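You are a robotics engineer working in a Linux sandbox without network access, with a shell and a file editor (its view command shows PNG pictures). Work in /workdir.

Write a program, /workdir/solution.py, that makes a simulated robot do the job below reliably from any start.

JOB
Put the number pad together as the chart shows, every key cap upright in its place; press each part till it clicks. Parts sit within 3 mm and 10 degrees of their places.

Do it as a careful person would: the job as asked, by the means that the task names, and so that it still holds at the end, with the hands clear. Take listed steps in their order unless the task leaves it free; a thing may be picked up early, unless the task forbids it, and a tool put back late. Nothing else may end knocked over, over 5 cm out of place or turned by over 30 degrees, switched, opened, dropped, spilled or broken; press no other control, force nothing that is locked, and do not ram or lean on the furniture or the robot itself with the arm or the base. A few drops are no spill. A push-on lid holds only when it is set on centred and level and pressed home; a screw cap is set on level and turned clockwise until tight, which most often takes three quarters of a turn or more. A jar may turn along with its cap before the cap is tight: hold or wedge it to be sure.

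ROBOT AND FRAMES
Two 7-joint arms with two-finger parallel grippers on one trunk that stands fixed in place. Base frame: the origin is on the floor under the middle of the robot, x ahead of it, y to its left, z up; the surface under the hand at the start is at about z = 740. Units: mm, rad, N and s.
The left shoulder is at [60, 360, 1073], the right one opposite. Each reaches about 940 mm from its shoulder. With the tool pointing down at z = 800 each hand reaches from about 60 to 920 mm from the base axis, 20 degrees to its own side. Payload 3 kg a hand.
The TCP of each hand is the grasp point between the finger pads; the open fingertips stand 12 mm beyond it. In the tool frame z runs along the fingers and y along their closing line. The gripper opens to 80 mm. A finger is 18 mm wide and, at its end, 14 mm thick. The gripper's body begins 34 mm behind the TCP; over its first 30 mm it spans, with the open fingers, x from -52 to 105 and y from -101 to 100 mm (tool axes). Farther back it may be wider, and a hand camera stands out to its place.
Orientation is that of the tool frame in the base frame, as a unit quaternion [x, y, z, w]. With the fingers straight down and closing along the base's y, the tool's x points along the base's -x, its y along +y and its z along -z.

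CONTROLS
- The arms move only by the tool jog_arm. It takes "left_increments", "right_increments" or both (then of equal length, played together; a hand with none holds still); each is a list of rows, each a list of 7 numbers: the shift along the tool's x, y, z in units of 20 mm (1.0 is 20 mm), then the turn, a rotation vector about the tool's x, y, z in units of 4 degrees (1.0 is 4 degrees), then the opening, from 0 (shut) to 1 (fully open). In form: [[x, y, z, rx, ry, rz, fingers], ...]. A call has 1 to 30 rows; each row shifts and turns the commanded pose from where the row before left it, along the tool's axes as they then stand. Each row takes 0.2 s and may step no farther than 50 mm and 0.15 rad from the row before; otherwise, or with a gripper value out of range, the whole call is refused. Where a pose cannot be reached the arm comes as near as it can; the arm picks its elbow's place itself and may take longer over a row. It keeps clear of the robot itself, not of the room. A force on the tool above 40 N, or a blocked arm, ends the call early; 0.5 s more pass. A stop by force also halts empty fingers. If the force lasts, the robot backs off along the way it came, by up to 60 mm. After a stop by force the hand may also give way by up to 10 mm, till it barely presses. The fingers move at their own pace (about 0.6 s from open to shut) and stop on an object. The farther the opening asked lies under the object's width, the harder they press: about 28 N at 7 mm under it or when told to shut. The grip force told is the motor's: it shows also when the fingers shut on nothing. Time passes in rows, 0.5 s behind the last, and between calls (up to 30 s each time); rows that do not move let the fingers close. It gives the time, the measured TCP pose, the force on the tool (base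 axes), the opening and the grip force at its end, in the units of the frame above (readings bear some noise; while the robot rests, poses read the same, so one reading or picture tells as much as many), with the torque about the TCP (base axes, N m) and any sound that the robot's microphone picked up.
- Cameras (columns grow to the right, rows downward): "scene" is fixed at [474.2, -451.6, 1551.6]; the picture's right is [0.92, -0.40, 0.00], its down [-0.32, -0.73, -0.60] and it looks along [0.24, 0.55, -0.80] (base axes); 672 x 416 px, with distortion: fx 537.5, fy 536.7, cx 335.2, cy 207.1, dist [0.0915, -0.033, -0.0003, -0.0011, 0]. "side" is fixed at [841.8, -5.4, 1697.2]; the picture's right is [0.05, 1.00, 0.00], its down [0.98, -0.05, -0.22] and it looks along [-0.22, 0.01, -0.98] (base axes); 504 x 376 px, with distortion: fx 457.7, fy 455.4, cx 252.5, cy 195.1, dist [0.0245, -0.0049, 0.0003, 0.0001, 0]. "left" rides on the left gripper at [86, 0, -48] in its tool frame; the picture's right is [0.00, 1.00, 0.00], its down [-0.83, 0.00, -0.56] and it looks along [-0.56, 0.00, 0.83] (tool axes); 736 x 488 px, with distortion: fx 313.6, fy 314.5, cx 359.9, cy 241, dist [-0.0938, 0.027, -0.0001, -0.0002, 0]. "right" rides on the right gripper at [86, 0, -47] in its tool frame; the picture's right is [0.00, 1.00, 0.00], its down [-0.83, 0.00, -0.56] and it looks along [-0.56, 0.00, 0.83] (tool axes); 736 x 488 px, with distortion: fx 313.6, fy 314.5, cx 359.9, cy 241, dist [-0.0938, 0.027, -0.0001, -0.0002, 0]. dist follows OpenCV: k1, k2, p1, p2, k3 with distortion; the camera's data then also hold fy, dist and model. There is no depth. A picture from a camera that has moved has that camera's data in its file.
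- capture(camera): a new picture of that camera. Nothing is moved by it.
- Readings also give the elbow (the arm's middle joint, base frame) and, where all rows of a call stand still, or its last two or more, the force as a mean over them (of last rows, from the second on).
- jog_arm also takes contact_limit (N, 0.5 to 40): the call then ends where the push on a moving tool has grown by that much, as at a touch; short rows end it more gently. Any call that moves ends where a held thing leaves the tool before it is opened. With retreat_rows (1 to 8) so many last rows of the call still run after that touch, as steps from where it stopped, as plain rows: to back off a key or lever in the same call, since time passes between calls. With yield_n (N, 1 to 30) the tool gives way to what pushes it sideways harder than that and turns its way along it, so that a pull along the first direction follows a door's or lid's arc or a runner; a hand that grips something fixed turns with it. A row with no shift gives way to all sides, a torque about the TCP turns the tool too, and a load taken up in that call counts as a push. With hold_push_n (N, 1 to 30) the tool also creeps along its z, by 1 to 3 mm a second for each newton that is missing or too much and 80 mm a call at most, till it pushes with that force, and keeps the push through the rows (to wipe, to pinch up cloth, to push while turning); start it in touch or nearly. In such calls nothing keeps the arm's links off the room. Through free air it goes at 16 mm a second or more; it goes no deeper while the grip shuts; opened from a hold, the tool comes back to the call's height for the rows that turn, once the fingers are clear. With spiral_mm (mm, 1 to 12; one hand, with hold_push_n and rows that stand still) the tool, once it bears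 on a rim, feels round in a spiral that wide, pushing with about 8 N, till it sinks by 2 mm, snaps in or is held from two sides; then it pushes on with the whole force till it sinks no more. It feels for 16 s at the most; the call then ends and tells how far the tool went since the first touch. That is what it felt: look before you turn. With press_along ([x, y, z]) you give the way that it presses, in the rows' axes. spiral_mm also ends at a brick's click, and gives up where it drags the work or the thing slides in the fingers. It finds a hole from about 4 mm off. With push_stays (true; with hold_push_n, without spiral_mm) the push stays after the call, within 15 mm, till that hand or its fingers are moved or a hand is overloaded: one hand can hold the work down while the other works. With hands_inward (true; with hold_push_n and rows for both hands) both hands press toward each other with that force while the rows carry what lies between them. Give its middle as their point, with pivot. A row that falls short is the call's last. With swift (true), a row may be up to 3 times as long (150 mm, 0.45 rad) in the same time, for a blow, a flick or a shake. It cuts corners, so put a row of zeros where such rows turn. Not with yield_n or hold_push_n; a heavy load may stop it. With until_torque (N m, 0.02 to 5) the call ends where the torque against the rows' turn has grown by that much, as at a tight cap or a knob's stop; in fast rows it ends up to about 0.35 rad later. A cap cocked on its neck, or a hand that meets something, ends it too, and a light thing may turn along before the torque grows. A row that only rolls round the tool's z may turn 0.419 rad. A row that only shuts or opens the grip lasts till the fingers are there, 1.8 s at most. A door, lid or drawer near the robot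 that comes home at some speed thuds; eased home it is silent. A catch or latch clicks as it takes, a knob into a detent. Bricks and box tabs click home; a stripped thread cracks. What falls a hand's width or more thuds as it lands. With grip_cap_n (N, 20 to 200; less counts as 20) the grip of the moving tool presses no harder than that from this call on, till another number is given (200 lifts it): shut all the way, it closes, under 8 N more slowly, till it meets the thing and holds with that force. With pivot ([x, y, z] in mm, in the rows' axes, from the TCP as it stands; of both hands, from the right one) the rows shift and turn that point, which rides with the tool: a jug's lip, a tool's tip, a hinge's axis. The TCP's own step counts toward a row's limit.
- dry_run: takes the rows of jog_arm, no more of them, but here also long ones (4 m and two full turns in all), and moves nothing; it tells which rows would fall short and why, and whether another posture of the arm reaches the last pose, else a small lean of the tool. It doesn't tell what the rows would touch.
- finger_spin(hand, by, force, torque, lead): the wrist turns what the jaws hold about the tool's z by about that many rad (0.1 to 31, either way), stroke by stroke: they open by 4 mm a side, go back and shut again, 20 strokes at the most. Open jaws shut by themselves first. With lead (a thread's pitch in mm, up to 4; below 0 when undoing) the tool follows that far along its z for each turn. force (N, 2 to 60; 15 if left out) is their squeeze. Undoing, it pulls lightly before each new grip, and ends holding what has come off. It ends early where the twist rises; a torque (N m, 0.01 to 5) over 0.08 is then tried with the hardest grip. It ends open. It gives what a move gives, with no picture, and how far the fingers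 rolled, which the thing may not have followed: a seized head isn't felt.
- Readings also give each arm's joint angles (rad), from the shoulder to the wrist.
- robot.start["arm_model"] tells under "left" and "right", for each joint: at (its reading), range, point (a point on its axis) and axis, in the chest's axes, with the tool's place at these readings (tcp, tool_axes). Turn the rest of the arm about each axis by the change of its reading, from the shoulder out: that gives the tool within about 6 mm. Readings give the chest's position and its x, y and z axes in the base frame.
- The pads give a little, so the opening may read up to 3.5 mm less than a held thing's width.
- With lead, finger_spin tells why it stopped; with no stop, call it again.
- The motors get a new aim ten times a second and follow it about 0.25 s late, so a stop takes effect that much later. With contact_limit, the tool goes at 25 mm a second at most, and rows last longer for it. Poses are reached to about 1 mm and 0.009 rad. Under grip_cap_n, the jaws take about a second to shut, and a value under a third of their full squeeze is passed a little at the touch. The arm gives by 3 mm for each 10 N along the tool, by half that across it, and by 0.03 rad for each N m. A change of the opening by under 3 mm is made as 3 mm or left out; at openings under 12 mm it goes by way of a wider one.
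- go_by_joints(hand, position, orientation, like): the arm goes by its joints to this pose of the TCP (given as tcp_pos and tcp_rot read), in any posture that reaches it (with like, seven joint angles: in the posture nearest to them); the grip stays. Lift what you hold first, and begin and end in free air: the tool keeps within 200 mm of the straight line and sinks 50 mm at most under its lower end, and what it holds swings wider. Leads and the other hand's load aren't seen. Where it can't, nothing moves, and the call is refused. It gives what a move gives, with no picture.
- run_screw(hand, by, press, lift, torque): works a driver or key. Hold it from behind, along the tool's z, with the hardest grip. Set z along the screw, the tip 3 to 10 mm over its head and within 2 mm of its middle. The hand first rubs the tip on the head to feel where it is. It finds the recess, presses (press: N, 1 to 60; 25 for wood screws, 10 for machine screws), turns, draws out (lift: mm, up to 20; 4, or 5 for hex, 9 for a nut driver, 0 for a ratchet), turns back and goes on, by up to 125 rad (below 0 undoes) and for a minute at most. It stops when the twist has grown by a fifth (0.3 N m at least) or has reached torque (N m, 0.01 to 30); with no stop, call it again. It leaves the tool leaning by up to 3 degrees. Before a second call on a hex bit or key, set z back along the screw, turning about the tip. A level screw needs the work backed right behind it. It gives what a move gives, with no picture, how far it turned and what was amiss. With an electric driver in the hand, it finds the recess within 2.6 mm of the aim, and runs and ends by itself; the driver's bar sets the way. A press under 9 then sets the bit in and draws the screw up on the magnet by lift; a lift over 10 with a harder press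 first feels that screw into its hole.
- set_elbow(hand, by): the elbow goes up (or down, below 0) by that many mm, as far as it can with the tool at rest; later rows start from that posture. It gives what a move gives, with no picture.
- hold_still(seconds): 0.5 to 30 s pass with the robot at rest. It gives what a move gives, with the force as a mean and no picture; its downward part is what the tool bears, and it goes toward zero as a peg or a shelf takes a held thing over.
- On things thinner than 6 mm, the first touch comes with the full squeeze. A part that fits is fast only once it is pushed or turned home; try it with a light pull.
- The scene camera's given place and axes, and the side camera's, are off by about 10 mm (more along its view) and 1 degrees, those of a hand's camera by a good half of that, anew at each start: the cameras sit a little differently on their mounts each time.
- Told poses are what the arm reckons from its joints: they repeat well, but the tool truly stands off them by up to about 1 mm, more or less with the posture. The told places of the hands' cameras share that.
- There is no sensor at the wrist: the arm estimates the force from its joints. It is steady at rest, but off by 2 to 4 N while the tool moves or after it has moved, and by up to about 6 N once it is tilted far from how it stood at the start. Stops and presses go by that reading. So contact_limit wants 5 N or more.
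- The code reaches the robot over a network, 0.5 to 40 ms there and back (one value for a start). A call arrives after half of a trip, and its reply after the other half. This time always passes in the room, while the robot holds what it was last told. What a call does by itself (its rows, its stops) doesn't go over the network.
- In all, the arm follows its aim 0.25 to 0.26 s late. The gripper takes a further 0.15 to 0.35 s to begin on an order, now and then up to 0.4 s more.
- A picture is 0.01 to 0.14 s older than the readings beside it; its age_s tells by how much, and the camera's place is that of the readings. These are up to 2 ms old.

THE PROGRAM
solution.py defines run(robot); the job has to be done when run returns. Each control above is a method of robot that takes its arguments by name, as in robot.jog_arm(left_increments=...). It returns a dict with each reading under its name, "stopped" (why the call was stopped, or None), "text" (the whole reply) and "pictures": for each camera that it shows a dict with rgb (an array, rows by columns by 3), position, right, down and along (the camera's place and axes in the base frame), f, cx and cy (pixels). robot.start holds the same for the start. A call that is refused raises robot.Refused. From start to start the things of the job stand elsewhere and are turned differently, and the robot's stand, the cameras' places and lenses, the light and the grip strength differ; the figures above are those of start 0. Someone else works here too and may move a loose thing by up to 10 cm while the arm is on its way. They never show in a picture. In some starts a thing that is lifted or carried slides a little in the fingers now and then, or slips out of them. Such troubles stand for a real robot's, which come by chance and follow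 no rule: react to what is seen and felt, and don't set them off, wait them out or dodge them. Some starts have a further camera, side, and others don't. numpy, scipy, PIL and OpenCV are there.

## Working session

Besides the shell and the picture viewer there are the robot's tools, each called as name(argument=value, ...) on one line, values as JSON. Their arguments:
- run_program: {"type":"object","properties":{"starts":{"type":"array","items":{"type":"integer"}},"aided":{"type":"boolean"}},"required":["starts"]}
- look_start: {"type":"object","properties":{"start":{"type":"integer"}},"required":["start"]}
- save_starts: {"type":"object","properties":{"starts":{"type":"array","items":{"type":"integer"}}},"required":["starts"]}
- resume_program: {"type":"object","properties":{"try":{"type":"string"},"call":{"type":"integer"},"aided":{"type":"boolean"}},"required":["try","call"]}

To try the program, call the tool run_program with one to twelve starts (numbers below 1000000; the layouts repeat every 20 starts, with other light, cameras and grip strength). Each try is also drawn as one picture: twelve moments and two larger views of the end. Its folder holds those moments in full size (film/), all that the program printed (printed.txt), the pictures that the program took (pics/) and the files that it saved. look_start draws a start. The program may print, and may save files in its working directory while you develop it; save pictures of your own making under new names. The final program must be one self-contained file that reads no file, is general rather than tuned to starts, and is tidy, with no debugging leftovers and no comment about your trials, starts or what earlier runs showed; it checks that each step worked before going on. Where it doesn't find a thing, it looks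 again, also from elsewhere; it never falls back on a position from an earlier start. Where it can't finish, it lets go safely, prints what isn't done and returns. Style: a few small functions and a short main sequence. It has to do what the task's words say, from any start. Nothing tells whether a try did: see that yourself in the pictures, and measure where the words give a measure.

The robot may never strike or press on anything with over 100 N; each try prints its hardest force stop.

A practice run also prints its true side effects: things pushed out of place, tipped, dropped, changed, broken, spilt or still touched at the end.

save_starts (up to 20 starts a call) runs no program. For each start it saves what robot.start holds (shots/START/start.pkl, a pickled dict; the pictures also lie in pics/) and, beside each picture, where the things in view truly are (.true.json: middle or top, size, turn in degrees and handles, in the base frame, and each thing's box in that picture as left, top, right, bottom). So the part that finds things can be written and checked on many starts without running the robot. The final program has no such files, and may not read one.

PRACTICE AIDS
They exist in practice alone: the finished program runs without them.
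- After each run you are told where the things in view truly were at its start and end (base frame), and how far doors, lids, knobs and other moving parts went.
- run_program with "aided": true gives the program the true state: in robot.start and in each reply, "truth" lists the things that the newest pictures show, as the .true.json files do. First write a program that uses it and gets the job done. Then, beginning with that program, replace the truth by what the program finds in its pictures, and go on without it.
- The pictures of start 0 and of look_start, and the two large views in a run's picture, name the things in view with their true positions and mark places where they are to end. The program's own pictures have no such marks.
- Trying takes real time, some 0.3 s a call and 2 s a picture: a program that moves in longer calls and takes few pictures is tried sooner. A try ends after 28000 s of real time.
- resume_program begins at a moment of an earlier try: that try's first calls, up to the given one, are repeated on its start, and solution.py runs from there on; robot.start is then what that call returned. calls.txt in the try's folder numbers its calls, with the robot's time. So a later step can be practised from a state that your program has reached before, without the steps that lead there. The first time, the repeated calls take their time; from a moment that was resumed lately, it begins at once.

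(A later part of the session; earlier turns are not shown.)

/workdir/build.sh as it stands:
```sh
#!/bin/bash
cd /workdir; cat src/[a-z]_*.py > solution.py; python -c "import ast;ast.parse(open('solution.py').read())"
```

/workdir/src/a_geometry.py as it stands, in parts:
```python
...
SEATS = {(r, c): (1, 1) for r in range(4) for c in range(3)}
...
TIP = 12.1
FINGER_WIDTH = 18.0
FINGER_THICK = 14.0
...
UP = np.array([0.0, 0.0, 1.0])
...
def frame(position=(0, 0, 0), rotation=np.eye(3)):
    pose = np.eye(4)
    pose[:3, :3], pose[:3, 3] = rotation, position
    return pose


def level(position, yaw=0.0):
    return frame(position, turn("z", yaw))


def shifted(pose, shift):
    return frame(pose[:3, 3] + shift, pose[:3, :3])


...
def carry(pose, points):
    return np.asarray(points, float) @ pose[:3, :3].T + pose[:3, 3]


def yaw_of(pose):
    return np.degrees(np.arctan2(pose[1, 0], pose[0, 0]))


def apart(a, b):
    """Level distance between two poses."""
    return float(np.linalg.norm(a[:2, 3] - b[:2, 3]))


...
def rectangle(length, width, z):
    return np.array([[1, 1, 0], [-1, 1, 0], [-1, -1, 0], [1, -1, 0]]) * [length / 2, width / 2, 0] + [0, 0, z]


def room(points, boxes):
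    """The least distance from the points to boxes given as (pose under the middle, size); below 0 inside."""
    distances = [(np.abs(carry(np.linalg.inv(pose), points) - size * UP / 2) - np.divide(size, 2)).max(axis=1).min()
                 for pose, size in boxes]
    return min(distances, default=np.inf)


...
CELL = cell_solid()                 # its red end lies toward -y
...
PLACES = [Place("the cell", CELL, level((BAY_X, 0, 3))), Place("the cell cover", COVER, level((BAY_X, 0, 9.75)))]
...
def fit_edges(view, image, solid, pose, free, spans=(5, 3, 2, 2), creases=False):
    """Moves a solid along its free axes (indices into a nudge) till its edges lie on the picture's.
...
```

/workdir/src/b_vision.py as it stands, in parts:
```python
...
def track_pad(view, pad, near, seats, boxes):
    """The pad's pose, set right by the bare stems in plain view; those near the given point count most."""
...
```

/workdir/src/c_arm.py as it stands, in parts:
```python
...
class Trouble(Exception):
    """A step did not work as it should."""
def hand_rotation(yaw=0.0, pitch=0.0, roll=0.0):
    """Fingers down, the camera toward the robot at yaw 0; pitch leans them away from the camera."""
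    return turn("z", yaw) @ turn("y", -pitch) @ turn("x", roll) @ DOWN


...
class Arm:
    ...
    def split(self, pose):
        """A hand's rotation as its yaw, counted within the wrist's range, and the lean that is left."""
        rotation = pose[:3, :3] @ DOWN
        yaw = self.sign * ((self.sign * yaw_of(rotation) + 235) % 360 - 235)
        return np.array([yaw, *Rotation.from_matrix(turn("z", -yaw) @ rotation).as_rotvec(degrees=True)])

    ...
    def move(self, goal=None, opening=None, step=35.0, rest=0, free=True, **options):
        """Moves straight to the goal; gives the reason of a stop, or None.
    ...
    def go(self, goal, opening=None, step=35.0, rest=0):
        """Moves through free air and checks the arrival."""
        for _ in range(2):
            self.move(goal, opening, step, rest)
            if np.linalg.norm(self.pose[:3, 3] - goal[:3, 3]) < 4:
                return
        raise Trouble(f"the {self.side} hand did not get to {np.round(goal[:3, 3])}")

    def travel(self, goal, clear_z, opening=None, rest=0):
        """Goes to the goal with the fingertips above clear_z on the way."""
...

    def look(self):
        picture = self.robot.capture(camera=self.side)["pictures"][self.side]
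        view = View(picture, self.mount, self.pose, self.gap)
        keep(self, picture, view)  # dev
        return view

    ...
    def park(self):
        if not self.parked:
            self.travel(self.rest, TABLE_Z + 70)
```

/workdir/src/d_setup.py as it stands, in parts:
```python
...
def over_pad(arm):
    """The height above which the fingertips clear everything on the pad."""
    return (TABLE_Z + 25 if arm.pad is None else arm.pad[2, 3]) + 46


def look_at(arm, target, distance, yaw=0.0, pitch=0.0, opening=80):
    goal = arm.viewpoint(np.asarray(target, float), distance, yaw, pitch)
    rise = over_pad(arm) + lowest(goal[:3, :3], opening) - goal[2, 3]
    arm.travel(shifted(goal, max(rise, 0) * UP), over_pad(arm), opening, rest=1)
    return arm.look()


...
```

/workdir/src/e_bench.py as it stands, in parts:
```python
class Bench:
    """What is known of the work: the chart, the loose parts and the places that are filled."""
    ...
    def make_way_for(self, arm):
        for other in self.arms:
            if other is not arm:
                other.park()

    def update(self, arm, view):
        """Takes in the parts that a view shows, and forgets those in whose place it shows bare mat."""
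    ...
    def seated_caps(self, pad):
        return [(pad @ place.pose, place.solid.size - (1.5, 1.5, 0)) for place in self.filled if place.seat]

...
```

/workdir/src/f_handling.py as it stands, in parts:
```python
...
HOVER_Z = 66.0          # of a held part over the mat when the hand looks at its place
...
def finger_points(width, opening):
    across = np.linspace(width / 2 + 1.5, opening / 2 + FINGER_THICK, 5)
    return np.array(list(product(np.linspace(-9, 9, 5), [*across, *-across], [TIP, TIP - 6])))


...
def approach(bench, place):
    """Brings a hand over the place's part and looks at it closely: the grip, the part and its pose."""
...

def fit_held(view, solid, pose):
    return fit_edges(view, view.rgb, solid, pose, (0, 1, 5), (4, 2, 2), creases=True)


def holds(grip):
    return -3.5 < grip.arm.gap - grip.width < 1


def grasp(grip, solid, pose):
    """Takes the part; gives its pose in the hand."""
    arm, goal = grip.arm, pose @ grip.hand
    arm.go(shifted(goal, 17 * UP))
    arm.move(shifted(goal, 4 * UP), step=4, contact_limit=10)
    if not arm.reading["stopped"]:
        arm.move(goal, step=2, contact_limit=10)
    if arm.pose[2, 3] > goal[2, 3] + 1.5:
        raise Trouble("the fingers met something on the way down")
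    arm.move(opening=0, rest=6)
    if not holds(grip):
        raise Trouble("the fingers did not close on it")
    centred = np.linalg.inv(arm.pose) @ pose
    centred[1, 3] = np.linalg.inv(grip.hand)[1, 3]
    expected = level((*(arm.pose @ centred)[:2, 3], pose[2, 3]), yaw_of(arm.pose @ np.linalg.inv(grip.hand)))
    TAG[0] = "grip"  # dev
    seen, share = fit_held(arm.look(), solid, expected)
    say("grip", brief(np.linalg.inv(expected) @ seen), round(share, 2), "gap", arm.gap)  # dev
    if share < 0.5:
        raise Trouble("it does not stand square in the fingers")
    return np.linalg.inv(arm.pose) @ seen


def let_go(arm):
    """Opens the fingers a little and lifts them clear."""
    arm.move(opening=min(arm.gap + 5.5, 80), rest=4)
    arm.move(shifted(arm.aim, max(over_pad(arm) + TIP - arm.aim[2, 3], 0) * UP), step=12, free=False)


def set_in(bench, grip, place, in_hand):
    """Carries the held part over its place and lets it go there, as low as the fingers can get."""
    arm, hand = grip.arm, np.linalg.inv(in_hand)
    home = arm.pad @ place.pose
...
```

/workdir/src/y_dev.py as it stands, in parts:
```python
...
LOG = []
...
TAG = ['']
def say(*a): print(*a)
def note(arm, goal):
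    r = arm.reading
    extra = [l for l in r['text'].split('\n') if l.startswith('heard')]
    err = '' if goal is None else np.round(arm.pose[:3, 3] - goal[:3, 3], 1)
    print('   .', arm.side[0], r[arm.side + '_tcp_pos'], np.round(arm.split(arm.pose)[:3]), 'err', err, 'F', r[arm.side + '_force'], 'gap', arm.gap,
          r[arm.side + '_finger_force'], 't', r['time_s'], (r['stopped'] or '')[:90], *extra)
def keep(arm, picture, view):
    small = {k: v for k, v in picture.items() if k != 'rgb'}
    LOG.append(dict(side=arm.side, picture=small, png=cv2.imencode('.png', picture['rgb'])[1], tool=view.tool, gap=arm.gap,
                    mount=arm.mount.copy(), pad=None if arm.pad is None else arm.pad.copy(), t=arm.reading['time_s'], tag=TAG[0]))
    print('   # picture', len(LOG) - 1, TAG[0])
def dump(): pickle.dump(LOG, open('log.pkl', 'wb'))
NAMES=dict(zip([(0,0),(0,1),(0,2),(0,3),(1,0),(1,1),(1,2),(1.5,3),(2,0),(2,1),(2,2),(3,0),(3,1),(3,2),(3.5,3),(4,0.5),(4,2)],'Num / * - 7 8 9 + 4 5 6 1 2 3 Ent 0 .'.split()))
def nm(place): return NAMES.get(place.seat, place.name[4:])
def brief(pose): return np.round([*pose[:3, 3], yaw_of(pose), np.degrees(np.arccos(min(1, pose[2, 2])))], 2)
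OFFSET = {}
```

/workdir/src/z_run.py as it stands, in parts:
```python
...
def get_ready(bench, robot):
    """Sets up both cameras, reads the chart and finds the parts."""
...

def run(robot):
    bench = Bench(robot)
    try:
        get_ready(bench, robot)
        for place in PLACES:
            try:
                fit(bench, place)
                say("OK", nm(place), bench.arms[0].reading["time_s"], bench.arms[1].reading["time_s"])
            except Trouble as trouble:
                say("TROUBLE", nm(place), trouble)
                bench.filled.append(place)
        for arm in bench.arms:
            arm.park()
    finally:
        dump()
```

View /workdir/runs/015_start2/film.png

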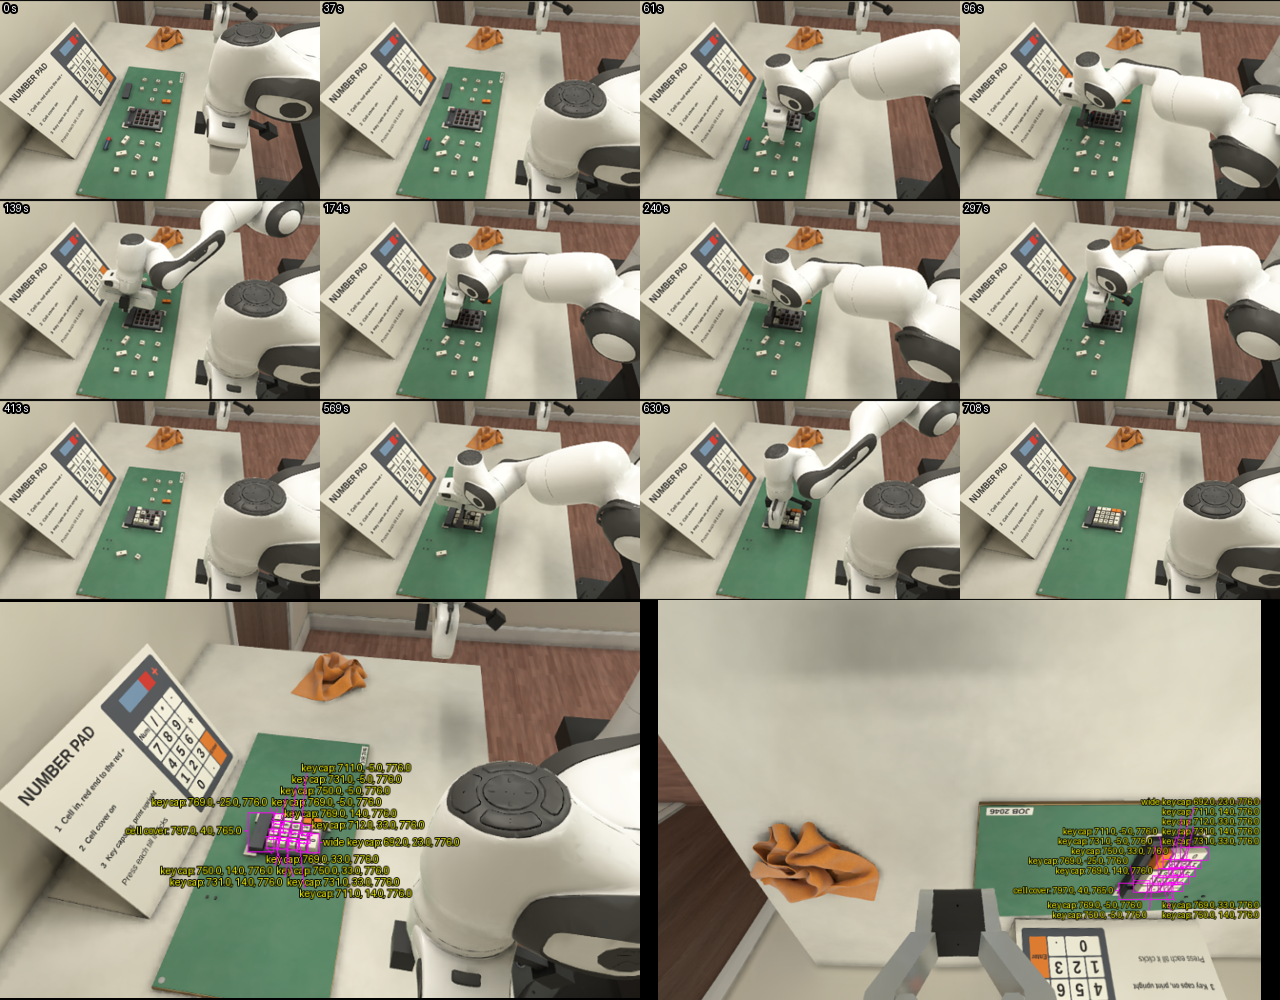

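```bash
cd /workdir && grep -n -A32 '^plan 9 left' runs/015_start2/printed.txt | cut -c1-220; grep -c . runs/015_start2/calls.txt; grep -n -i 'spiral' runs/015_start*/printed.txt | cut -c1-700
```

```text
298:plan 9 left price 3.3 hand [-1.5  0.  13. ] [-10.67   0.     0.    -0.  ] [0. 0. 0. 0.] body 14.0
299-   . r [779.3, 19.9, 822.8] [90. -8. -8.] err [-1.8 -0.3 -2.3] F [0.8, 1.0, -0.7] gap 0.0 2.3 t 282.0 
300-   . r [499.0, -339.1, 980.7] [-0.  0. -0.] err [-1.   0.9  0.7] F [1.5, 0.3, -0.8] gap 0.0 2.7 t 285.3 
301-   . l [671.0, 109.5, 808.7] [-11.   0.   0.] err [-1.1 -0.  -1.3] F [1.0, -0.5, 0.0] gap 23.9 0.2 t 288.0 
302-   # picture 47 over 9
303-seen [672.32 109.19 751.   -10.67   0.  ] 0.93 0.009393258553514179
304-   . l [670.9, 109.7, 782.2] [-11.  -0.  -0.] err [0.1 0.2 1.2] F [0.2, -0.8, 2.3] gap 23.9 0.1 t 289.3 
305-   . l [671.3, 109.3, 767.3] [-11.  -0.  -0.] err [ 0.5 -0.2 -0.7] F [3.4, 0.5, 0.2] gap 23.9 0.0 t 290.6 
306-   . l [670.4, 109.1, 763.7] [-11.   0.   0.] err [-0.4 -0.4 -0.3] F [0.5, 0.4, 0.7] gap 23.9 0.1 t 291.6 
307-   . l [670.5, 109.2, 764.1] [-11.   0.   0.] err  F [1.7, -0.1, 0.6] gap 16.7 17.7 t 293.7 
308-   # picture 48 grip
309-grip [0.5  0.51 0.   4.52 0.  ] 0.74 gap 16.7
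310-   . l [670.3, 109.3, 808.3] [-11.   0.   0.] err [-0.5 -0.2 -0.9] F [3.2, -3.0, 0.2] gap 16.7 17.3 t 294.6 
311-   . l [746.8, -5.8, 830.2] [-4.  0.  0.] err [ 0.1 -0.3  0.1] F [-0.9, -1.2, -0.3] gap 16.7 17.5 t 296.1 
312-   # picture 49 hover
313-hover [ 0.01 -0.62  0.   -3.06  0.  ] 0.62 gap 16.7
314-   stem 8 [-0.76 -0.74] 0.52
315-   stem 9 [-1.03 -0.86] 1.0
316-   stem 6 [-0.75 -0.86] 0.52
317-   stem + [-0.74 -0.92] 0.47
318-pad shift [-0.77 -0.83]
319-   . l [746.2, -6.3, 801.9] [-4.  1.  0.] err [ 0.2  0.1 -0.4] F [1.9, -0.7, 1.6] gap 16.7 17.2 t 297.4 
320-   . l [746.0, -6.9, 796.4] [-4.  0. -0.] err [ 0.  -0.5  1.1] F [1.7, -1.7, 1.6] gap 16.7 17.2 t 298.1 
321-   . l [745.7, -6.2, 791.9] [-4.  0. -0.] err [-0.3  0.2 -0.4] F [1.4, -1.6, 0.1] gap 16.7 16.8 t 299.4 
322-   . l [745.9, -5.8, 791.3] [-4.  1.  0.] err [-0.1  0.6 -0.3] F [2.2, -1.3, -0.2] gap 16.7 17.4 t 300.3 
323-   . l [746.1, -6.9, 791.1] [-4.  0. -0.] err [ 0.1 -0.5  0.2] F [1.1, 0.8, -0.2] gap 16.7 17.3 t 301.2 
324-   . l [746.0, -5.8, 790.3] [-4. -0.  0.] err [0.  0.6 0.1] F [-0.1, -0.4, 1.1] gap 16.7 17.5 t 302.1 
325-   . l [746.3, -6.4, 789.4] [-4.  1.  0.] err [ 0.3 -0.  -0.1] F [1.9, -2.3, 1.6] gap 16.7 16.9 t 303.0 
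326-   . l [746.3, -6.5, 787.5] [-4.  1.  0.] err [ 0.3 -0.1  5.2] F [1.5, 0.8, 2.0] gap 16.7 17.3 t 304.6 stopped in row 5 (left hand): the force on the tool changed by as much as was asked; the c
327-down [ 0.32 -0.07  1.2  -0.16  0.36]
328-   . l [746.3, -6.5, 787.5] [-4.  1.  0.] err  F [1.8, 0.2, 1.7] gap 21.8 0.1 t 306.3 
329-   . l [746.2, -6.6, 809.3] [-4.  1.  0.] err [-0.1 -0.1  0.2] F [1.0, -0.8, 0.3] gap 21.8 0.1 t 307.3 
330-   . l [745.8, -6.5, 828.9] [-4.  0.  0.] err [-0.2 -0.1 -1.2] F [2.4, 0.2, 0.1] gap 21.8 0.0 t 308.2 
574
runs/015_start1/printed.txt:118:spiral [0.1  1.36 1.3 ] 0 time_s: 138.7
```

```bash
cd /workdir && python - <<'EOF'
import re
p='src/c_arm.py'; s=open(p).read()
s=s.replace('''    def look(self):
        picture =''','''    def look(self):
        """A picture from the hand's camera, taken once the arm has come to rest."""
        self.move(rest=2)
        picture =''')
open(p,'w').write(s)

p='src/f_handling.py'; s=open(p).read()
i=s.index('def fit_held')
s=s[:i]+'''def fit_held(view, solid, pose):
    """The pose of a part between the fingers, which hold it level and square."""
    return fit_edges(view, view.rgb, solid, pose, (0, 1), (4, 2, 2))


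def holds(grip):
    return -3.5 < grip.arm.gap - grip.width < 1


def grasp(grip, solid, pose):
    """Takes the part; gives its pose in the hand."""
    arm, goal = grip.arm, pose @ grip.hand
    arm.go(shifted(goal, 17 * UP), rest=1)
    arm.move(shifted(goal, 4 * UP), step=4, contact_limit=10)
    if not arm.reading["stopped"]:
        arm.move(goal, step=2, contact_limit=10)
    if arm.pose[2, 3] > goal[2, 3] + 1.5:
        raise Trouble("the fingers met something on the way down")
    arm.move(opening=0, rest=5)
    TAG[0] = "grip"  # dev
    view = arm.look()
    if not holds(grip):
        raise Trouble("the fingers did not close on it")
    centred = np.linalg.inv(arm.pose) @ pose
    centred[1, 3] = np.linalg.inv(grip.hand)[1, 3]
    expected = level((*(arm.pose @ centred)[:2, 3], pose[2, 3]), yaw_of(arm.pose @ np.linalg.inv(grip.hand)))
    seen, share = fit_held(view, solid, expected)
    say("grip", brief(np.linalg.inv(expected) @ seen), round(share, 2), "gap", arm.gap)  # dev
    LOG[-1].update(expected=expected, seen=seen, place=CUR[0])  # dev
    if share < 0.25 or apart(seen, expected) > 2.5:
        raise Trouble("it does not stand square in the fingers")
    return np.linalg.inv(arm.pose) @ seen


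def check_hold(grip, solid, in_hand):
    """Makes sure that the part still sits in the fingers as it was taken; gives the picture."""
    arm = grip.arm
    view = arm.look()
    seen, share = fit_held(view, solid, arm.pose @ in_hand)
    say(TAG[0], brief(np.linalg.inv(arm.pose @ in_hand) @ seen), round(share, 2), "gap", arm.gap)  # dev
    LOG[-1].update(expected=arm.pose @ in_hand, seen=seen, place=CUR[0])  # dev
    if not holds(grip):
        raise Trouble("it slipped out of the fingers")
    if apart(seen, arm.pose @ in_hand) > 0.9 or share < 0.25:
        raise Trouble("it slid in the fingers")
    return view


def let_go(arm):
    """Opens the fingers a little and lifts them clear."""
    arm.move(opening=min(arm.gap + 5.5, 80), rest=4)
    arm.move(shifted(arm.aim, max(over_pad(arm) + TIP - arm.aim[2, 3], 0) * UP), step=12, free=False)


def put_back(grip, pose):
    """Sets the part, if it is still held, down where it was taken, and frees the hand."""
    arm, goal = grip.arm, pose @ grip.hand
    if holds(grip) and arm.pose[2, 3] > goal[2, 3] + 3:
        arm.travel(shifted(goal, 17 * UP), over_pad(arm))
        arm.move(goal, step=2, contact_limit=6)
    let_go(arm)


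def set_in(bench, grip, place, in_hand):
    """Carries the held part over its place and lets it go there, as low as the fingers can get."""
    arm, hand = grip.arm, np.linalg.inv(in_hand)
    home = arm.pad @ place.pose
    arm.travel(shifted(home, (HOVER_Z - place.pose[2, 3]) * UP) @ hand, over_pad(arm), rest=1)
    TAG[0] = "hover"  # dev
    view = check_hold(grip, place.solid, in_hand)
    bare = [seat for seat in SEATS if seat not in [done.seat for done in bench.filled]]
    pad = track_pad(view, arm.pad, home[:3, 3], bare,
                    [*bench.seated_caps(arm.pad), (arm.pose @ in_hand, place.solid.size + 2)])
    say("pad shift", None if pad is None else (pad - arm.pad)[:2, 3])  # dev
    pad = arm.pad if pad is None else pad
    home = pad @ place.pose
    home = shifted(home, OFFSET.get(nm(place), np.zeros(3)))  # dev
    fingers = carry(shifted(home, 2 * UP) @ hand, finger_points(grip.width, grip.width + 4))
    first_touch = 12 if not place.seat else 10 if room(fingers, bench.seated_caps(pad)) < 0.5 else 2
    arm.go(shifted(home, (first_touch + 12) * UP) @ hand, step=10, rest=1)
    for height in np.linspace(first_touch + 5, first_touch + 1.5, 5):
        arm.move(shifted(home, height * UP) @ hand, step=3, rest=3)
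        if height < first_touch + 4.5 and apart(arm.pose @ in_hand, home) < 0.3:
            break
    TAG[0] = "low"  # dev
    try:  # dev
        check_hold(grip, place.solid, in_hand)  # dev
    except Trouble as trouble:  # dev
        event("low check", trouble)  # dev
    arm.move(shifted(arm.aim, (home[2, 3] - 4 - (arm.aim @ in_hand)[2, 3]) * UP), step=1, free=False, contact_limit=5)
    say("down", brief(np.linalg.inv(home) @ arm.pose @ in_hand))  # dev
    let_go(arm)
    return pad


def press(arm, point):
    """Presses down at the point with a corner of the shut fingertips, harder and harder till it clicks."""
    yaw = arm.split(arm.pose)[0]
    rotation = max((hand_rotation(yaw, pitch, roll) for pitch, roll in product((8, -8), repeat=2)),
                   key=lambda rotation: rotation[:2, 2] @ (point - arm.shoulder)[:2])
    corners = rectangle(FINGER_WIDTH, 2 * FINGER_THICK, TIP) @ rotation.T
    goal = frame(point - corners[np.argmin(corners[:, 2])], rotation)
    clicks = arm.clicks
    arm.travel(shifted(goal, 18 * UP), point[2] + 16, opening=0, rest=3)
    arm.go(shifted(goal, 9 * UP), step=6, rest=2)
    for force in (9, 18, 30):
        arm.move(shifted(goal, -22 * UP), step=1.5, contact_limit=force)
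        say("press", force, arm.pose[:3, 3] - goal[:3, 3], arm.clicks - clicks)  # dev
        if arm.clicks > clicks:
            break
    if arm.clicks == clicks:
        arm.move(rest=2, hold_push_n=20, spiral_mm=2.5, press_along=[float(v) for v in -rotation[2]])
        event("spiral", arm.pose[:3, 3] - goal[:3, 3], arm.clicks - clicks)  # dev
        say(arm.reading["text"])  # dev
    arm.move(shifted(arm.aim, (over_pad(arm) + TIP + 4 - arm.aim[2, 3]) * UP), step=15, free=False)
    return arm.clicks > clicks


def fit(bench, place):
    """One go at bringing the place's part home."""
    grip, part, pose = approach(bench, place)
    arm = grip.arm
    try:
        in_hand = grasp(grip, place.solid, pose)
        clicks = arm.clicks
        pad = set_in(bench, grip, place, in_hand)
    except Trouble:
        put_back(grip, pose)
        raise
    bench.loose.remove(part)
    home = pad @ place.pose
    arm.go(shifted(home, (HOVER_Z - place.pose[2, 3]) * UP) @ np.linalg.inv(in_hand), rest=1)  # dev
    TAG[0] = "landed"  # dev
    view = arm.look()  # dev
    seen, share = fit_held(view, place.solid, home)  # dev
    say("landed", brief(np.linalg.inv(home) @ seen), round(share, 2), "clicks", arm.clicks - clicks)  # dev
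    LOG[-1].update(expected=home, seen=seen, place=CUR[0])  # dev
    if arm.clicks == clicks and not press(arm, carry(home, place.solid.size * UP - [2.5 * (place.solid is CELL), 0, 0])):
        raise Trouble("it did not click")
    bench.filled.append(place)
'''
open(p,'w').write(s)

p='src/y_dev.py'; s=open(p).read()
s=s.replace("def say(*a): print(*a)", """CUR = ['']
TRACE = []
def say(*a): TRACE.append(' '.join(str(x) for x in a))
def event(*a):
    say('EVENT', CUR[0], *a); print(CUR[0], '#%d' % (len(LOG) - 1), *a)""")
s=s.replace("    print('   .', arm.side[0]","    say('   .', arm.side[0]").replace("    print('   # picture'","    say('   # picture'")
s=s.replace("def dump(): pickle.dump(LOG, open('log.pkl', 'wb'))","def dump():\n    pickle.dump(LOG, open('log.pkl', 'wb')); open('trace.txt', 'w').write('\\n'.join(TRACE))")
s=s.replace("(r['stopped'] or '')[:90]","(r['stopped'] or '')[:160]")
open(p,'w').write(s)

p='src/z_run.py'; s=open(p).read()
i=s.index('def run(')
s=s[:i]+'''def run(robot):
    bench = Bench(robot)
    try:
        get_ready(bench, robot)
        for place in PLACES:
            CUR[0] = nm(place)
            for _ in range(4):
                try:
                    fit(bench, place)
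                    say("OK", nm(place), bench.arms[0].reading["time_s"], bench.arms[1].reading["time_s"])
                    break
                except Trouble as trouble:
                    event("TROUBLE", trouble)
                    if "click" in str(trouble) or "not found" in str(trouble):
                        bench.filled.append(place)
                        break
            else:
                bench.filled.append(place)
        TAG[0] = "final"
        for arm in bench.arms:
            bench.make_way_for(arm)
            for x in (-10, 30):
                look_at(arm, carry(arm.pad, [x, 0, 31]), 140, 0, 10)
        for arm in bench.arms:
            arm.park()
        print("end", bench.arms[1].reading["time_s"])
    finally:
        dump()
'''
open(p,'w').write(s)
EOF
./build.sh
```

```text
(no output)
```

run_program(starts=[1,3,4,5,6,7])

```text
start 1: the program crashed; ended at 333 s after 281 calls; force stops 0; side effects: none; picture: runs/017_start1/film.png
truly, at the start (base frame, mm): penlight cell middle [849.0, 135.0, 757.0], turned -90.0 degrees; cell cover middle [849.0, -135.0, 755.0], turned -86.0 degrees; key cap middle [672.0, 168.0, 755.0], turned -92.0 degrees; key cap middle [789.0, -157.0, 755.0], turned -68.0 degrees; key cap middle [674.0, 222.0, 755.0], turned -68.0 degrees; key cap middle [787.0, 226.0, 755.0], turned -85.0 degrees; key cap middle [728.0, 113.0, 755.0], turned -89.0 degrees; key cap middle [734.0, -100.0, 755.0], turned 6.0 degrees; key cap middle [673.0, 110.0, 755.0], turned -101.0 degrees; key cap middle [729.0, 227.0, 755.0], turned -82.0 degrees; key cap middle [730.0, 169.0, 755.0], turned -112.0 degrees; key cap middle [729.0, -216.0, 755.0], turned -10.0 degrees; key cap middle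 [673.0, -216.0, 755.0], turned -75.0 degrees; key cap middle [790.0, -215.0, 755.0], turned -108.0 degrees; key cap middle [731.0, -157.0, 755.0], turned -74.0 degrees; wide key cap middle [790.0, 111.0, 755.0], turned -109.0 degrees
truly, at the end (base frame, mm): penlight cell middle [796.0, 5.0, 760.0], turned -89.0 degrees; cell cover middle [796.0, 5.0, 765.0], turned -90.0 degrees; key cap middle [671.0, 168.0, 755.0], turned -92.0 degrees; key cap middle [789.0, -157.0, 755.0], turned -68.0 degrees; key cap middle [673.0, 222.0, 755.0], turned -69.0 degrees; key cap middle [787.0, 226.0, 755.0], turned -85.0 degrees; key cap middle [728.0, 113.0, 755.0], turned -89.0 degrees; key cap middle [733.0, -100.0, 755.0], turned 6.0 degrees; key cap middle [673.0, 110.0, 755.0], turned -101.0 degrees; key cap middle [729.0, 227.0, 755.0], turned -82.0 degrees; key cap middle [730.0, 169.0, 755.0], turned -112.0 degrees; key cap middle [728.0, -216.0, 755.0], turned -10.0 degrees; key cap middle [672.0, -216.0, 755.0], turned -75.0 degrees; key cap middle [790.0, -215.0, 755.0], turned -108.0 degrees; key cap middle [730.0, -157.0, 755.0], turned -74.0 degrees; wide key cap middle [789.0, 111.0, 755.0], turned -109.0 degrees
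hand did not get to [ 732. -157.  810.]
Ent #32 TROUBLE the right hand did not get to [ 674. -102.  810.]
Ent #32 TROUBLE the right hand did not get to [ 674. -102.  810.]
Ent #32 TROUBLE the right hand did not get to [ 674. -102.  810.]
Ent #32 TROUBLE the right hand did not get to [ 674. -102.  810.]
5 #32 TROUBLE the right hand did not get to [ 500. -340.  980.]
5 #32 TROUBLE the right hand did not get to [ 500. -340.  980.]
5 #32 TROUBLE the right hand did not get to [ 500. -340.  980.]
5 #32 TROUBLE the right hand did not get to [ 500. -340.  980.]
+ #32 TROUBLE the right hand did not get to [ 500. -340.  980.]
+ #32 TROUBLE the right hand did not get to [ 500. -340.  980.]
+ #32 TROUBLE the right hand did not get to [ 500. -340.  980.]
+ #32 TROUBLE the right hand did not get to [ 500. -340.  980.]
8 #32 TROUBLE the right hand did not get to [ 733. -100.  810.]
8 #32 TROUBLE the right hand did not get to [ 733. -100.  810.]
8 #32 TROUBLE the right hand did not get to [ 733. -100.  810.]
8 #32 TROUBLE the right hand did not get to [ 733. -100.  810.]
6 #32 TROUBLE the right hand did not get to [ 729. -216.  810.]
6 #32 TROUBLE the right hand did not get to [ 729. -216.  810.]
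6 #32 TROUBLE the right hand did not get to [ 729. -216.  810.]
6 #32 TROUBLE the right hand did not get to [ 729. -216.  810.]
2 #32 TROUBLE the right hand did not get to [ 791. -214.  810.]
2 #32 TROUBLE the right hand did not get to [ 791. -214.  810.]
2 #32 TROUBLE the right hand did not get to [ 791. -214.  810.]
2 #32 TROUBLE the right hand did not get to [ 791. -214.  810.]
Traceback (most recent call last):
  File "solution.py", line 1155, in run
    look_at(arm, carry(arm.pad, [x, 0, 31]), 140, 0, 10)
    ~~~~~~~^^^^^^^^^^^^^^^^^^^^^^^^^^^^^^^^^^^^^^^^^^^^^
  File "solution.py", line 718, in look_at
    arm.travel(shifted(goal, max(rise, 0) * UP), over_pad(arm), opening, rest=1)
    ~~~~~~~~~~^^^^^^^^^^^^^^^^^^^^^^^^^^^^^^^^^^^^^^^^^^^^^^^^^^^^^^^^^^^^^^^^^^
  File "solution.py", line 684, in travel
    self.go(goal, opening, rest=rest)
    ~~~~~~~^^^^^^^^^^^^^^^^^^^^^^^^^^
  File "solution.py", line 674, in go
    raise Trouble(f"the {self.side} hand did not get to {np.round(goal[:3, 3])}")
<run_path>.Trouble: the right hand did not get to [733.   5. 865.]

start 3: the program ran to its end; ended at 948 s after 739 calls; force stops 0; side effects: none; picture: runs/017_start3/film.png
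truly, at the start (base frame, mm): penlight cell middle [849.0, 135.0, 757.0], turned -90.0 degrees; cell cover middle [849.0, -135.0, 755.0], turned -86.0 degrees; key cap middle [672.0, 168.0, 755.0], turned -92.0 degrees; key cap middle [789.0, -157.0, 755.0], turned -68.0 degrees; key cap middle [674.0, 222.0, 755.0], turned -68.0 degrees; key cap middle [787.0, 226.0, 755.0], turned -85.0 degrees; key cap middle [728.0, 113.0, 755.0], turned -89.0 degrees; key cap middle [733.0, -100.0, 755.0], turned 6.0 degrees; key cap middle [673.0, 110.0, 755.0], turned -101.0 degrees; key cap middle [729.0, 227.0, 755.0], turned -82.0 degrees; key cap middle [730.0, 169.0, 755.0], turned -112.0 degrees; key cap middle [729.0, -216.0, 755.0], turned -10.0 degrees; key cap middle [673.0, -216.0, 755.0], turned -75.0 degrees; key cap middle [790.0, -215.0, 755.0], turned -108.0 degrees; key cap middle [731.0, -157.0, 755.0], turned -74.0 degrees; wide key cap middle [790.0, 111.0, 755.0], turned -109.0 degrees
truly, at the end (base frame, mm): penlight cell middle [849.0, 135.0, 757.0], turned -90.0 degrees; cell cover middle [798.0, 6.0, 765.0], turned -90.0 degrees; key cap middle [769.0, 34.0, 776.0], turned -89.0 degrees; key cap middle [769.0, 15.0, 776.0], turned -90.0 degrees; key cap middle [769.0, -4.0, 776.0], turned -90.0 degrees; key cap middle [769.0, -23.0, 776.0], turned -90.0 degrees; key cap middle [750.0, 34.0, 776.0], turned -89.0 degrees; key cap middle [750.0, 15.0, 776.0], turned -90.0 degrees; key cap middle [750.0, -4.0, 776.0], turned -90.0 degrees; key cap middle [731.0, 34.0, 776.0], turned -90.0 degrees; key cap middle [731.0, 15.0, 776.0], turned -90.0 degrees; key cap middle [731.0, -4.0, 776.0], turned -91.0 degrees; key cap middle [712.0, 34.0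, 776.0], turned -90.0 degrees; key cap middle [712.0, 15.0, 776.0], turned -89.0 degrees; key cap middle [712.0, -4.0, 776.0], turned -90.0 degrees; wide key cap middle [693.0, 24.0, 777.0], turned -90.0 degrees
cell #23 TROUBLE no grip suits it
cell #23 TROUBLE no grip suits it
cell #23 TROUBLE no grip suits it
cell #23 TROUBLE no grip suits it
/ #67 low check it slid in the fingers
1 #97 low check it slid in the fingers
end 948.4

start 4: the program ran to its end; ended at 1078 s after 874 calls; force stops 0; side effects: none; picture: runs/017_start4/film.png
truly, at the start (base frame, mm): penlight cell middle [849.0, 135.0, 757.0], turned -90.0 degrees; cell cover middle [849.0, -135.0, 755.0], turned -86.0 degrees; key cap middle [672.0, 168.0, 755.0], turned -92.0 degrees; key cap middle [789.0, -157.0, 755.0], turned -68.0 degrees; key cap middle [674.0, 222.0, 755.0], turned -68.0 degrees; key cap middle [787.0, 226.0, 755.0], turned -85.0 degrees; key cap middle [728.0, 113.0, 755.0], turned -89.0 degrees; key cap middle [733.0, -100.0, 755.0], turned 6.0 degrees; key cap middle [673.0, 110.0, 755.0], turned -101.0 degrees; key cap middle [729.0, 227.0, 755.0], turned -82.0 degrees; key cap middle [730.0, 169.0, 755.0], turned -112.0 degrees; key cap middle [729.0, -216.0, 755.0], turned -10.0 degrees; key cap middle [673.0, -216.0, 755.0], turned -75.0 degrees; key cap middle [790.0, -215.0, 755.0], turned -108.0 degrees; key cap middle [731.0, -157.0, 755.0], turned -74.0 degrees; wide key cap middle [790.0, 111.0, 755.0], turned -109.0 degrees
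truly, at the end (base frame, mm): penlight cell middle [792.0, 127.0, 757.0], turned -78.0 degrees; cell cover middle [807.0, 4.0, 767.0], turned -90.0 degrees; key cap middle [769.0, 33.0, 776.0], turned -91.0 degrees; key cap middle [769.0, 14.0, 776.0], turned -90.0 degrees; key cap middle [769.0, -6.0, 776.0], turned -89.0 degrees; key cap middle [768.0, -24.0, 776.0], turned -87.0 degrees; key cap middle [750.0, 33.0, 777.0], turned -90.0 degrees; key cap middle [750.0, 14.0, 776.0], turned -90.0 degrees; key cap middle [750.0, -6.0, 776.0], turned -90.0 degrees; key cap middle [730.0, 33.0, 776.0], turned -90.0 degrees; key cap middle [730.0, 14.0, 776.0], turned -90.0 degrees; key cap middle [746.0, -197.0, 758.0], turned -93.0 degrees; key cap middle [711.0, 33.0, 776.0], turned -90.0 degrees; key cap middle [711.0, 14.0, 776.0], turned -90.0 degrees; key cap middle [711.0, -6.0, 776.0], turned -90.0 degrees; wide key cap middle [779.0, 107.0, 755.0], turned -81.0 degrees
cell #25 TROUBLE it slipped out of the fingers
cell #50 TROUBLE it was not found
cell cover #55 spiral [1.1  2.12 1.8 ] 0
cell cover #55 TROUBLE it did not click
- #59 low check it slipped out of the fingers
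/ #74 low check it slipped out of the fingers
0 #115 TROUBLE it was not found
+ #141 TROUBLE the fingers met something on the way down
+ #142 TROUBLE the fingers met something on the way down
+ #143 TROUBLE the fingers met something on the way down
+ #144 TROUBLE the fingers met something on the way down
6 #152 TROUBLE it slipped out of the fingers
6 #177 TROUBLE it was not found
end 1078.0

start 5: the program ran to its end; ended at 971 s after 789 calls; force stops 0; side effects: none; picture: runs/017_start5/film.png
truly, at the start (base frame, mm): penlight cell middle [849.0, 135.0, 757.0], turned -90.0 degrees; cell cover middle [849.0, -135.0, 755.0], turned -86.0 degrees; key cap middle [672.0, 168.0, 755.0], turned -92.0 degrees; key cap middle [789.0, -157.0, 755.0], turned -68.0 degrees; key cap middle [674.0, 222.0, 755.0], turned -68.0 degrees; key cap middle [787.0, 226.0, 755.0], turned -85.0 degrees; key cap middle [728.0, 113.0, 755.0], turned -89.0 degrees; key cap middle [733.0, -100.0, 755.0], turned 6.0 degrees; key cap middle [673.0, 110.0, 755.0], turned -101.0 degrees; key cap middle [729.0, 227.0, 755.0], turned -82.0 degrees; key cap middle [730.0, 169.0, 755.0], turned -112.0 degrees; key cap middle [729.0, -216.0, 755.0], turned -10.0 degrees; key cap middle [673.0, -216.0, 755.0], turned -75.0 degrees; key cap middle [790.0, -215.0, 755.0], turned -108.0 degrees; key cap middle [731.0, -157.0, 755.0], turned -74.0 degrees; wide key cap middle [790.0, 111.0, 755.0], turned -109.0 degrees
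truly, at the end (base frame, mm): penlight cell middle [797.0, 5.0, 760.0], turned -91.0 degrees; cell cover middle [797.0, 5.0, 765.0], turned -90.0 degrees; key cap middle [769.0, 34.0, 776.0], turned -91.0 degrees; key cap middle [769.0, 15.0, 776.0], turned -89.0 degrees; key cap middle [769.0, -4.0, 776.0], turned -90.0 degrees; key cap middle [769.0, -23.0, 776.0], turned -90.0 degrees; key cap middle [750.0, 34.0, 776.0], turned -90.0 degrees; key cap middle [750.0, 15.0, 776.0], turned -91.0 degrees; key cap middle [750.0, -4.0, 776.0], turned -90.0 degrees; key cap middle [681.0, 88.0, 758.0], turned 176.0 degrees; key cap middle [731.0, 15.0, 776.0], turned -90.0 degrees; key cap middle [731.0, -4.0, 776.0], turned -90.0 degrees; key cap middle [712.0, 34.0, 776.0], turned -90.0 degrees; key cap middle [712.0, 15.0, 776.0], turned -90.0 degrees; key cap middle [712.0, -4.0, 776.0], turned -90.0 degrees; wide key cap middle [693.0, 24.0, 776.0], turned -90.0 degrees
4 #65 TROUBLE it slipped out of the fingers
4 #90 TROUBLE it was not found
2 #138 TROUBLE it slipped out of the fingers
2 #141 TROUBLE it slipped out of the fingers
end 970.9

start 6: the program ran to its end; ended at 1129 s after 839 calls; force stops 1, the hardest at 40 N; side effects: none; picture: runs/017_start6/film.png
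truly, at the start (base frame, mm): penlight cell middle [849.0, 135.0, 757.0], turned -90.0 degrees; cell cover middle [849.0, -135.0, 755.0], turned -86.0 degrees; key cap middle [672.0, 168.0, 755.0], turned -92.0 degrees; key cap middle [789.0, -157.0, 755.0], turned -68.0 degrees; key cap middle [674.0, 222.0, 755.0], turned -68.0 degrees; key cap middle [787.0, 226.0, 755.0], turned -85.0 degrees; key cap middle [728.0, 113.0, 755.0], turned -89.0 degrees; key cap middle [733.0, -100.0, 755.0], turned 6.0 degrees; key cap middle [673.0, 110.0, 755.0], turned -101.0 degrees; key cap middle [729.0, 227.0, 755.0], turned -82.0 degrees; key cap middle [730.0, 169.0, 755.0], turned -112.0 degrees; key cap middle [729.0, -216.0, 755.0], turned -10.0 degrees; key cap middle [673.0, -216.0, 755.0], turned -75.0 degrees; key cap middle [790.0, -215.0, 755.0], turned -108.0 degrees; key cap middle [731.0, -157.0, 755.0], turned -74.0 degrees; wide key cap middle [790.0, 111.0, 755.0], turned -109.0 degrees
truly, at the end (base frame, mm): penlight cell middle [795.0, 5.0, 763.0], turned -87.0 degrees; cell cover middle [802.0, 4.0, 767.0], turned -89.0 degrees; key cap middle [767.0, 33.0, 776.0], turned -90.0 degrees; key cap middle [767.0, 14.0, 776.0], turned -90.0 degrees; key cap middle [767.0, -5.0, 776.0], turned -91.0 degrees; key cap middle [767.0, -24.0, 776.0], turned -91.0 degrees; key cap middle [748.0, 33.0, 776.0], turned -90.0 degrees; key cap middle [751.0, 12.0, 781.0], turned -90.0 degrees; key cap middle [748.0, -5.0, 776.0], turned -91.0 degrees; key cap middle [729.0, 33.0, 776.0], turned -90.0 degrees; key cap middle [736.0, 12.0, 778.0], turned -85.0 degrees; key cap middle [729.0, -5.0, 776.0], turned -89.0 degrees; key cap middle [710.0, 33.0,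 776.0], turned -90.0 degrees; key cap middle [667.0, -73.0, 755.0], turned 35.0 degrees; key cap middle [710.0, 2.0, 776.0], turned -90.0 degrees; wide key cap middle [691.0, 23.0, 777.0], turned -90.0 degrees
cell #25 TROUBLE it slipped out of the fingers
cell #50 TROUBLE it was not found
cell cover #50 TROUBLE the right hand did not get to [ 847. -135.  814.]
cell cover #55 spiral [ 0.62 -0.84  0.2 ] 0
cell cover #55 TROUBLE it did not click
3 #109 low check it slid in the fingers
3 #110 spiral [ 0.92  4.47 -0.05] 0
3 #110 TROUBLE it did not click
5 #120 spiral [ 8.96  4.63 -4.35] 0
5 #120 TROUBLE it did not click
+ #125 spiral [ -4.61  -7.78 -17.05] 0
+ #125 TROUBLE it did not click
8 #129 low check it slid in the fingers
8 #130 spiral [ 6.16  1.17 -3.45] 0
8 #130 TROUBLE it did not click
6 #135 spiral [-6.52 -0.33 -1.95] 1
2 #138 TROUBLE it slipped out of the fingers
2 #163 TROUBLE it was not found
end 1129.1

start 7: the program ran to its end; ended at 878 s after 690 calls; force stops 0; side effects: none; picture: runs/017_start7/film.png
truly, at the start (base frame, mm): penlight cell middle [849.0, 135.0, 757.0], turned -90.0 degrees; cell cover middle [849.0, -135.0, 755.0], turned -86.0 degrees; key cap middle [672.0, 168.0, 755.0], turned -92.0 degrees; key cap middle [789.0, -157.0, 755.0], turned -68.0 degrees; key cap middle [674.0, 222.0, 755.0], turned -68.0 degrees; key cap middle [787.0, 226.0, 755.0], turned -85.0 degrees; key cap middle [728.0, 113.0, 755.0], turned -89.0 degrees; key cap middle [733.0, -100.0, 755.0], turned 6.0 degrees; key cap middle [673.0, 110.0, 755.0], turned -101.0 degrees; key cap middle [729.0, 227.0, 755.0], turned -82.0 degrees; key cap middle [730.0, 169.0, 755.0], turned -112.0 degrees; key cap middle [729.0, -216.0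, 755.0], turned -10.0 degrees; key cap middle [673.0, -216.0, 755.0], turned -75.0 degrees; key cap middle [790.0, -215.0, 755.0], turned -108.0 degrees; key cap middle [731.0, -157.0, 755.0], turned -74.0 degrees; wide key cap middle [790.0, 111.0, 755.0], turned -109.0 degrees
truly, at the end (base frame, mm): penlight cell middle [795.0, 4.0, 760.0], turned -89.0 degrees; cell cover middle [803.0, 4.0, 767.0], turned -89.0 degrees; key cap middle [767.0, 32.0, 776.0], turned -89.0 degrees; key cap middle [767.0, 13.0, 776.0], turned -90.0 degrees; key cap middle [767.0, -6.0, 776.0], turned -90.0 degrees; key cap middle [767.0, -25.0, 776.0], turned -90.0 degrees; key cap middle [747.0, 32.0, 776.0], turned -90.0 degrees; key cap middle [747.0, 13.0, 776.0], turned -90.0 degrees; key cap middle [747.0, -6.0, 776.0], turned -91.0 degrees; key cap middle [728.0, 32.0, 776.0], turned -90.0 degrees; key cap middle [728.0, 13.0, 776.0], turned -91.0 degrees; key cap middle [728.0, -6.0, 776.0], turned -90.0 degrees; key cap middle [709.0, 32.0, 776.0], turned -89.0 degrees; key cap middle [709.0, 13.0, 776.0], turned -90.0 degrees; key cap middle [709.0, -6.0, 776.0], turned -90.0 degrees; wide key cap middle [690.0, 23.0, 776.0], turned -90.0 degrees
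cell cover #32 spiral [ 4.19 -0.21  0.6 ] 0
cell cover #32 TROUBLE it did not click
end 877.6
```

```bash
cd /workdir && ls runs/017_start1 && grep -n -A45 '^plan cell cover' runs/017_start1/trace.txt | cut -c1-260 | head -80
```

```text
calls.txt
film
film.png
log.pkl
pics
printed.txt
solution.py
trace.txt
129:plan cell cover right price 46.3 hand [ -1.25 -19.24  17.08] [93.85 -5.99 -5.99 -0.31] [90.   -5.99 -5.99 -0.31] body 7.5
130-   . l [806.2, -1.9, 824.0] [-90.   8.  -8.] err [-0.4  0.1 -1.1] F [-0.2, -0.2, -1.0] gap 0.0 28.5 t 128.8 
131-   . l [498.0, 338.4, 981.6] [ 0.  0. -0.] err [-2.  -1.6  1.6] F [0.0, 1.4, -1.9] gap 0.0 28.2 t 132.1 
132-   . r [848.8, -154.2, 813.2] [94. -6. -6.] err [-0.3 -0.  -0.5] F [0.9, 1.3, -1.2] gap 35.0 0.2 t 135.6 
133-   . r [848.5, -154.9, 814.5] [94. -6. -6.] err  F [-0.7, 1.5, -0.4] gap 35.0 0.0 t 137.3 
134-   # picture 28 over cell cover
135-seen [ 849.48 -134.38  750.6     3.97    0.  ] 0.71 
136-   . r [849.2, -153.7, 783.6] [94. -6. -6.] err [-0.4 -0.  -1.1] F [1.0, 0.2, -0.9] gap 35.0 0.1 t 138.8 
137-   . r [849.8, -153.2, 771.7] [94. -6. -6.] err [0.2 0.5 0. ] F [0.9, -0.9, 0.0] gap 35.0 0.1 t 139.9 
138-   . r [849.8, -153.8, 767.9] [94. -6. -6.] err [ 0.2 -0.1  0.2] F [-0.2, -0.1, 0.5] gap 35.0 0.1 t 141.0 
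139-   . r [849.8, -154.0, 767.9] [94. -6. -6.] err  F [0.1, 0.3, 0.6] gap 26.6 17.6 t 143.1 
140-   . r [849.8, -154.0, 767.9] [94. -6. -6.] err  F [0.1, 0.3, 0.6] gap 26.6 17.2 t 144.0 
141-   # picture 29 grip
142-grip [-0.34 -1.08  0.   -0.    0.  ] 0.54 gap 26.6
143-   . r [849.4, -154.7, 811.8] [94. -6. -6.] err [-0.2 -1.  -0.6] F [0.0, 1.0, -2.1] gap 26.6 17.9 t 145.0 
144-   . r [795.8, -12.4, 835.1] [90. -6. -6.] err [0.1 0.8 1.2] F [1.3, -0.3, -0.2] gap 26.6 17.9 t 146.7 
145-   . r [795.8, -12.6, 834.9] [90. -6. -6.] err  F [1.2, -0.4, -0.6] gap 26.6 17.8 t 147.6 
146-   # picture 30 hover
147-hover [ 0.07  0.2   0.   -0.    0.  ] 0.72 gap 26.6
148-pad shift [-0.78  0.14]
149-   . r [795.2, -12.8, 801.9] [90. -6. -6.] err [0.3 0.2 0.2] F [0.3, 0.7, 0.4] gap 26.6 17.8 t 149.1 
150-   . r [794.7, -13.0, 794.8] [90. -6. -6.] err [-0.2  0.   0.1] F [0.0, -0.4, 0.2] gap 26.6 17.5 t 150.8 
151-   . r [795.0, -13.1, 793.3] [90. -6. -6.] err [ 0.1 -0.1 -0.5] F [1.5, -0.8, 0.2] gap 26.6 17.9 t 152.1 
152-   . r [795.1, -13.1, 793.4] [90. -6. -6.] err  F [1.3, -0.9, 0.2] gap 26.6 17.7 t 153.0 
153-   # picture 31 low
154-low [ 0.1  -0.14  0.    0.    0.  ] 0.67 gap 26.6
155-   . r [795.7, -13.2, 786.5] [90. -6. -6.] err [ 0.8 -0.2 12.9] F [-0.5, 2.0, 0.4] gap 26.6 17.0 t 155.8 stopped in row 11 (right hand): the force on the tool changed by as much as was asked; the commanded pose now lies on the row's line, as far along as t
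156-down [ 0.75 -0.08  8.94 -0.19  0.41]
157-   . r [797.1, -13.5, 787.1] [89. -6. -6.] err  F [5.9, 0.4, -0.8] gap 31.6 0.1 t 157.5 
158-   . r [794.8, -13.8, 808.8] [90. -6. -6.] err [-0.9 -0.6  0.1] F [0.3, 0.6, -1.2] gap 32.5 0.1 t 158.4 
159-   . r [794.9, -12.4, 833.9] [90. -6. -5.] err [-0.   0.6  0. ] F [1.3, -0.1, -1.8] gap 32.5 0.0 t 159.3 
160-   . r [794.8, -12.4, 833.6] [90. -6. -5.] err  F [1.3, -0.1, -1.7] gap 32.5 0.0 t 160.2 
161-   # picture 32 landed
162-landed [-0.32 -0.07  0.    0.    0.  ] 0.69 clicks 0
163-   . r [808.1, 13.2, 803.7] [90. -8. -8.] err [ 0.1  0.7 -0.2] F [0.0, 0.5, -0.4] gap 5.9 0.0 t 161.7 
164-   . r [807.9, 12.0, 795.0] [90. -8. -8.] err [-0.1 -0.5  0.1] F [-0.4, 1.1, -0.4] gap 0.0 0.1 t 163.0 
165-   . r [809.2, 11.8, 786.0] [90. -8. -8.] err [ 1.2 -0.7 22.1] F [0.6, -0.1, 1.1] gap 0.0 0.2 t 165.9 stopped in row 12 (right hand): the force on the tool changed by as much as was asked; the commanded pose now lies on the row's line, as far along as the 
166-press 9 [ 1.16 -0.72  0.1 ] 0
167-   . r [809.2, 12.1, 784.7] [90. -8. -8.] err [ 1.2 -0.4 20.8] F [0.4, -2.1, 2.4] gap 0.0 0.1 t 168.7 stopped in row 12 (right hand): the force on the tool changed by as much as was asked; the commanded pose now lies on the row's line, as far along as the 
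168-press 18 [ 1.16 -0.42 -1.2 ] 1
169-   . r [807.5, 12.5, 809.7] [90. -8. -8.] err [-1.7  0.4 -3. ] F [-1.6, -1.0, -1.0] gap 0.0 0.0 t 169.6 
170-OK cell cover 169.6 132.1
171-plan - left price 7.2 hand [-0.6  0.  13.6] [ 5.53  0.   -4.    0.  ] [ 0.  0. -4.  0.] body 30.2
172-   . r [808.0, 11.9, 822.7] [90. -8. -8.] err [-1.2 -0.2 -2.3] F [0.2, -0.7, -2.6] gap 0.0 0.0 t 170.9 
173-   . r [804.1, 6.8, 825.6] [89. -8. -8.] err [ 304.1  346.8 -154.4] F [0.4, -0.6, -1.1] gap 0.0 0.0 t 171.6 
174-   . r [803.7, 6.1, 826.1] [89. -8. -8.] err [ 303.7  346.1 -153.9] F [0.7, 0.3, -1.2] gap 0.0 0.1 t 172.3 
```

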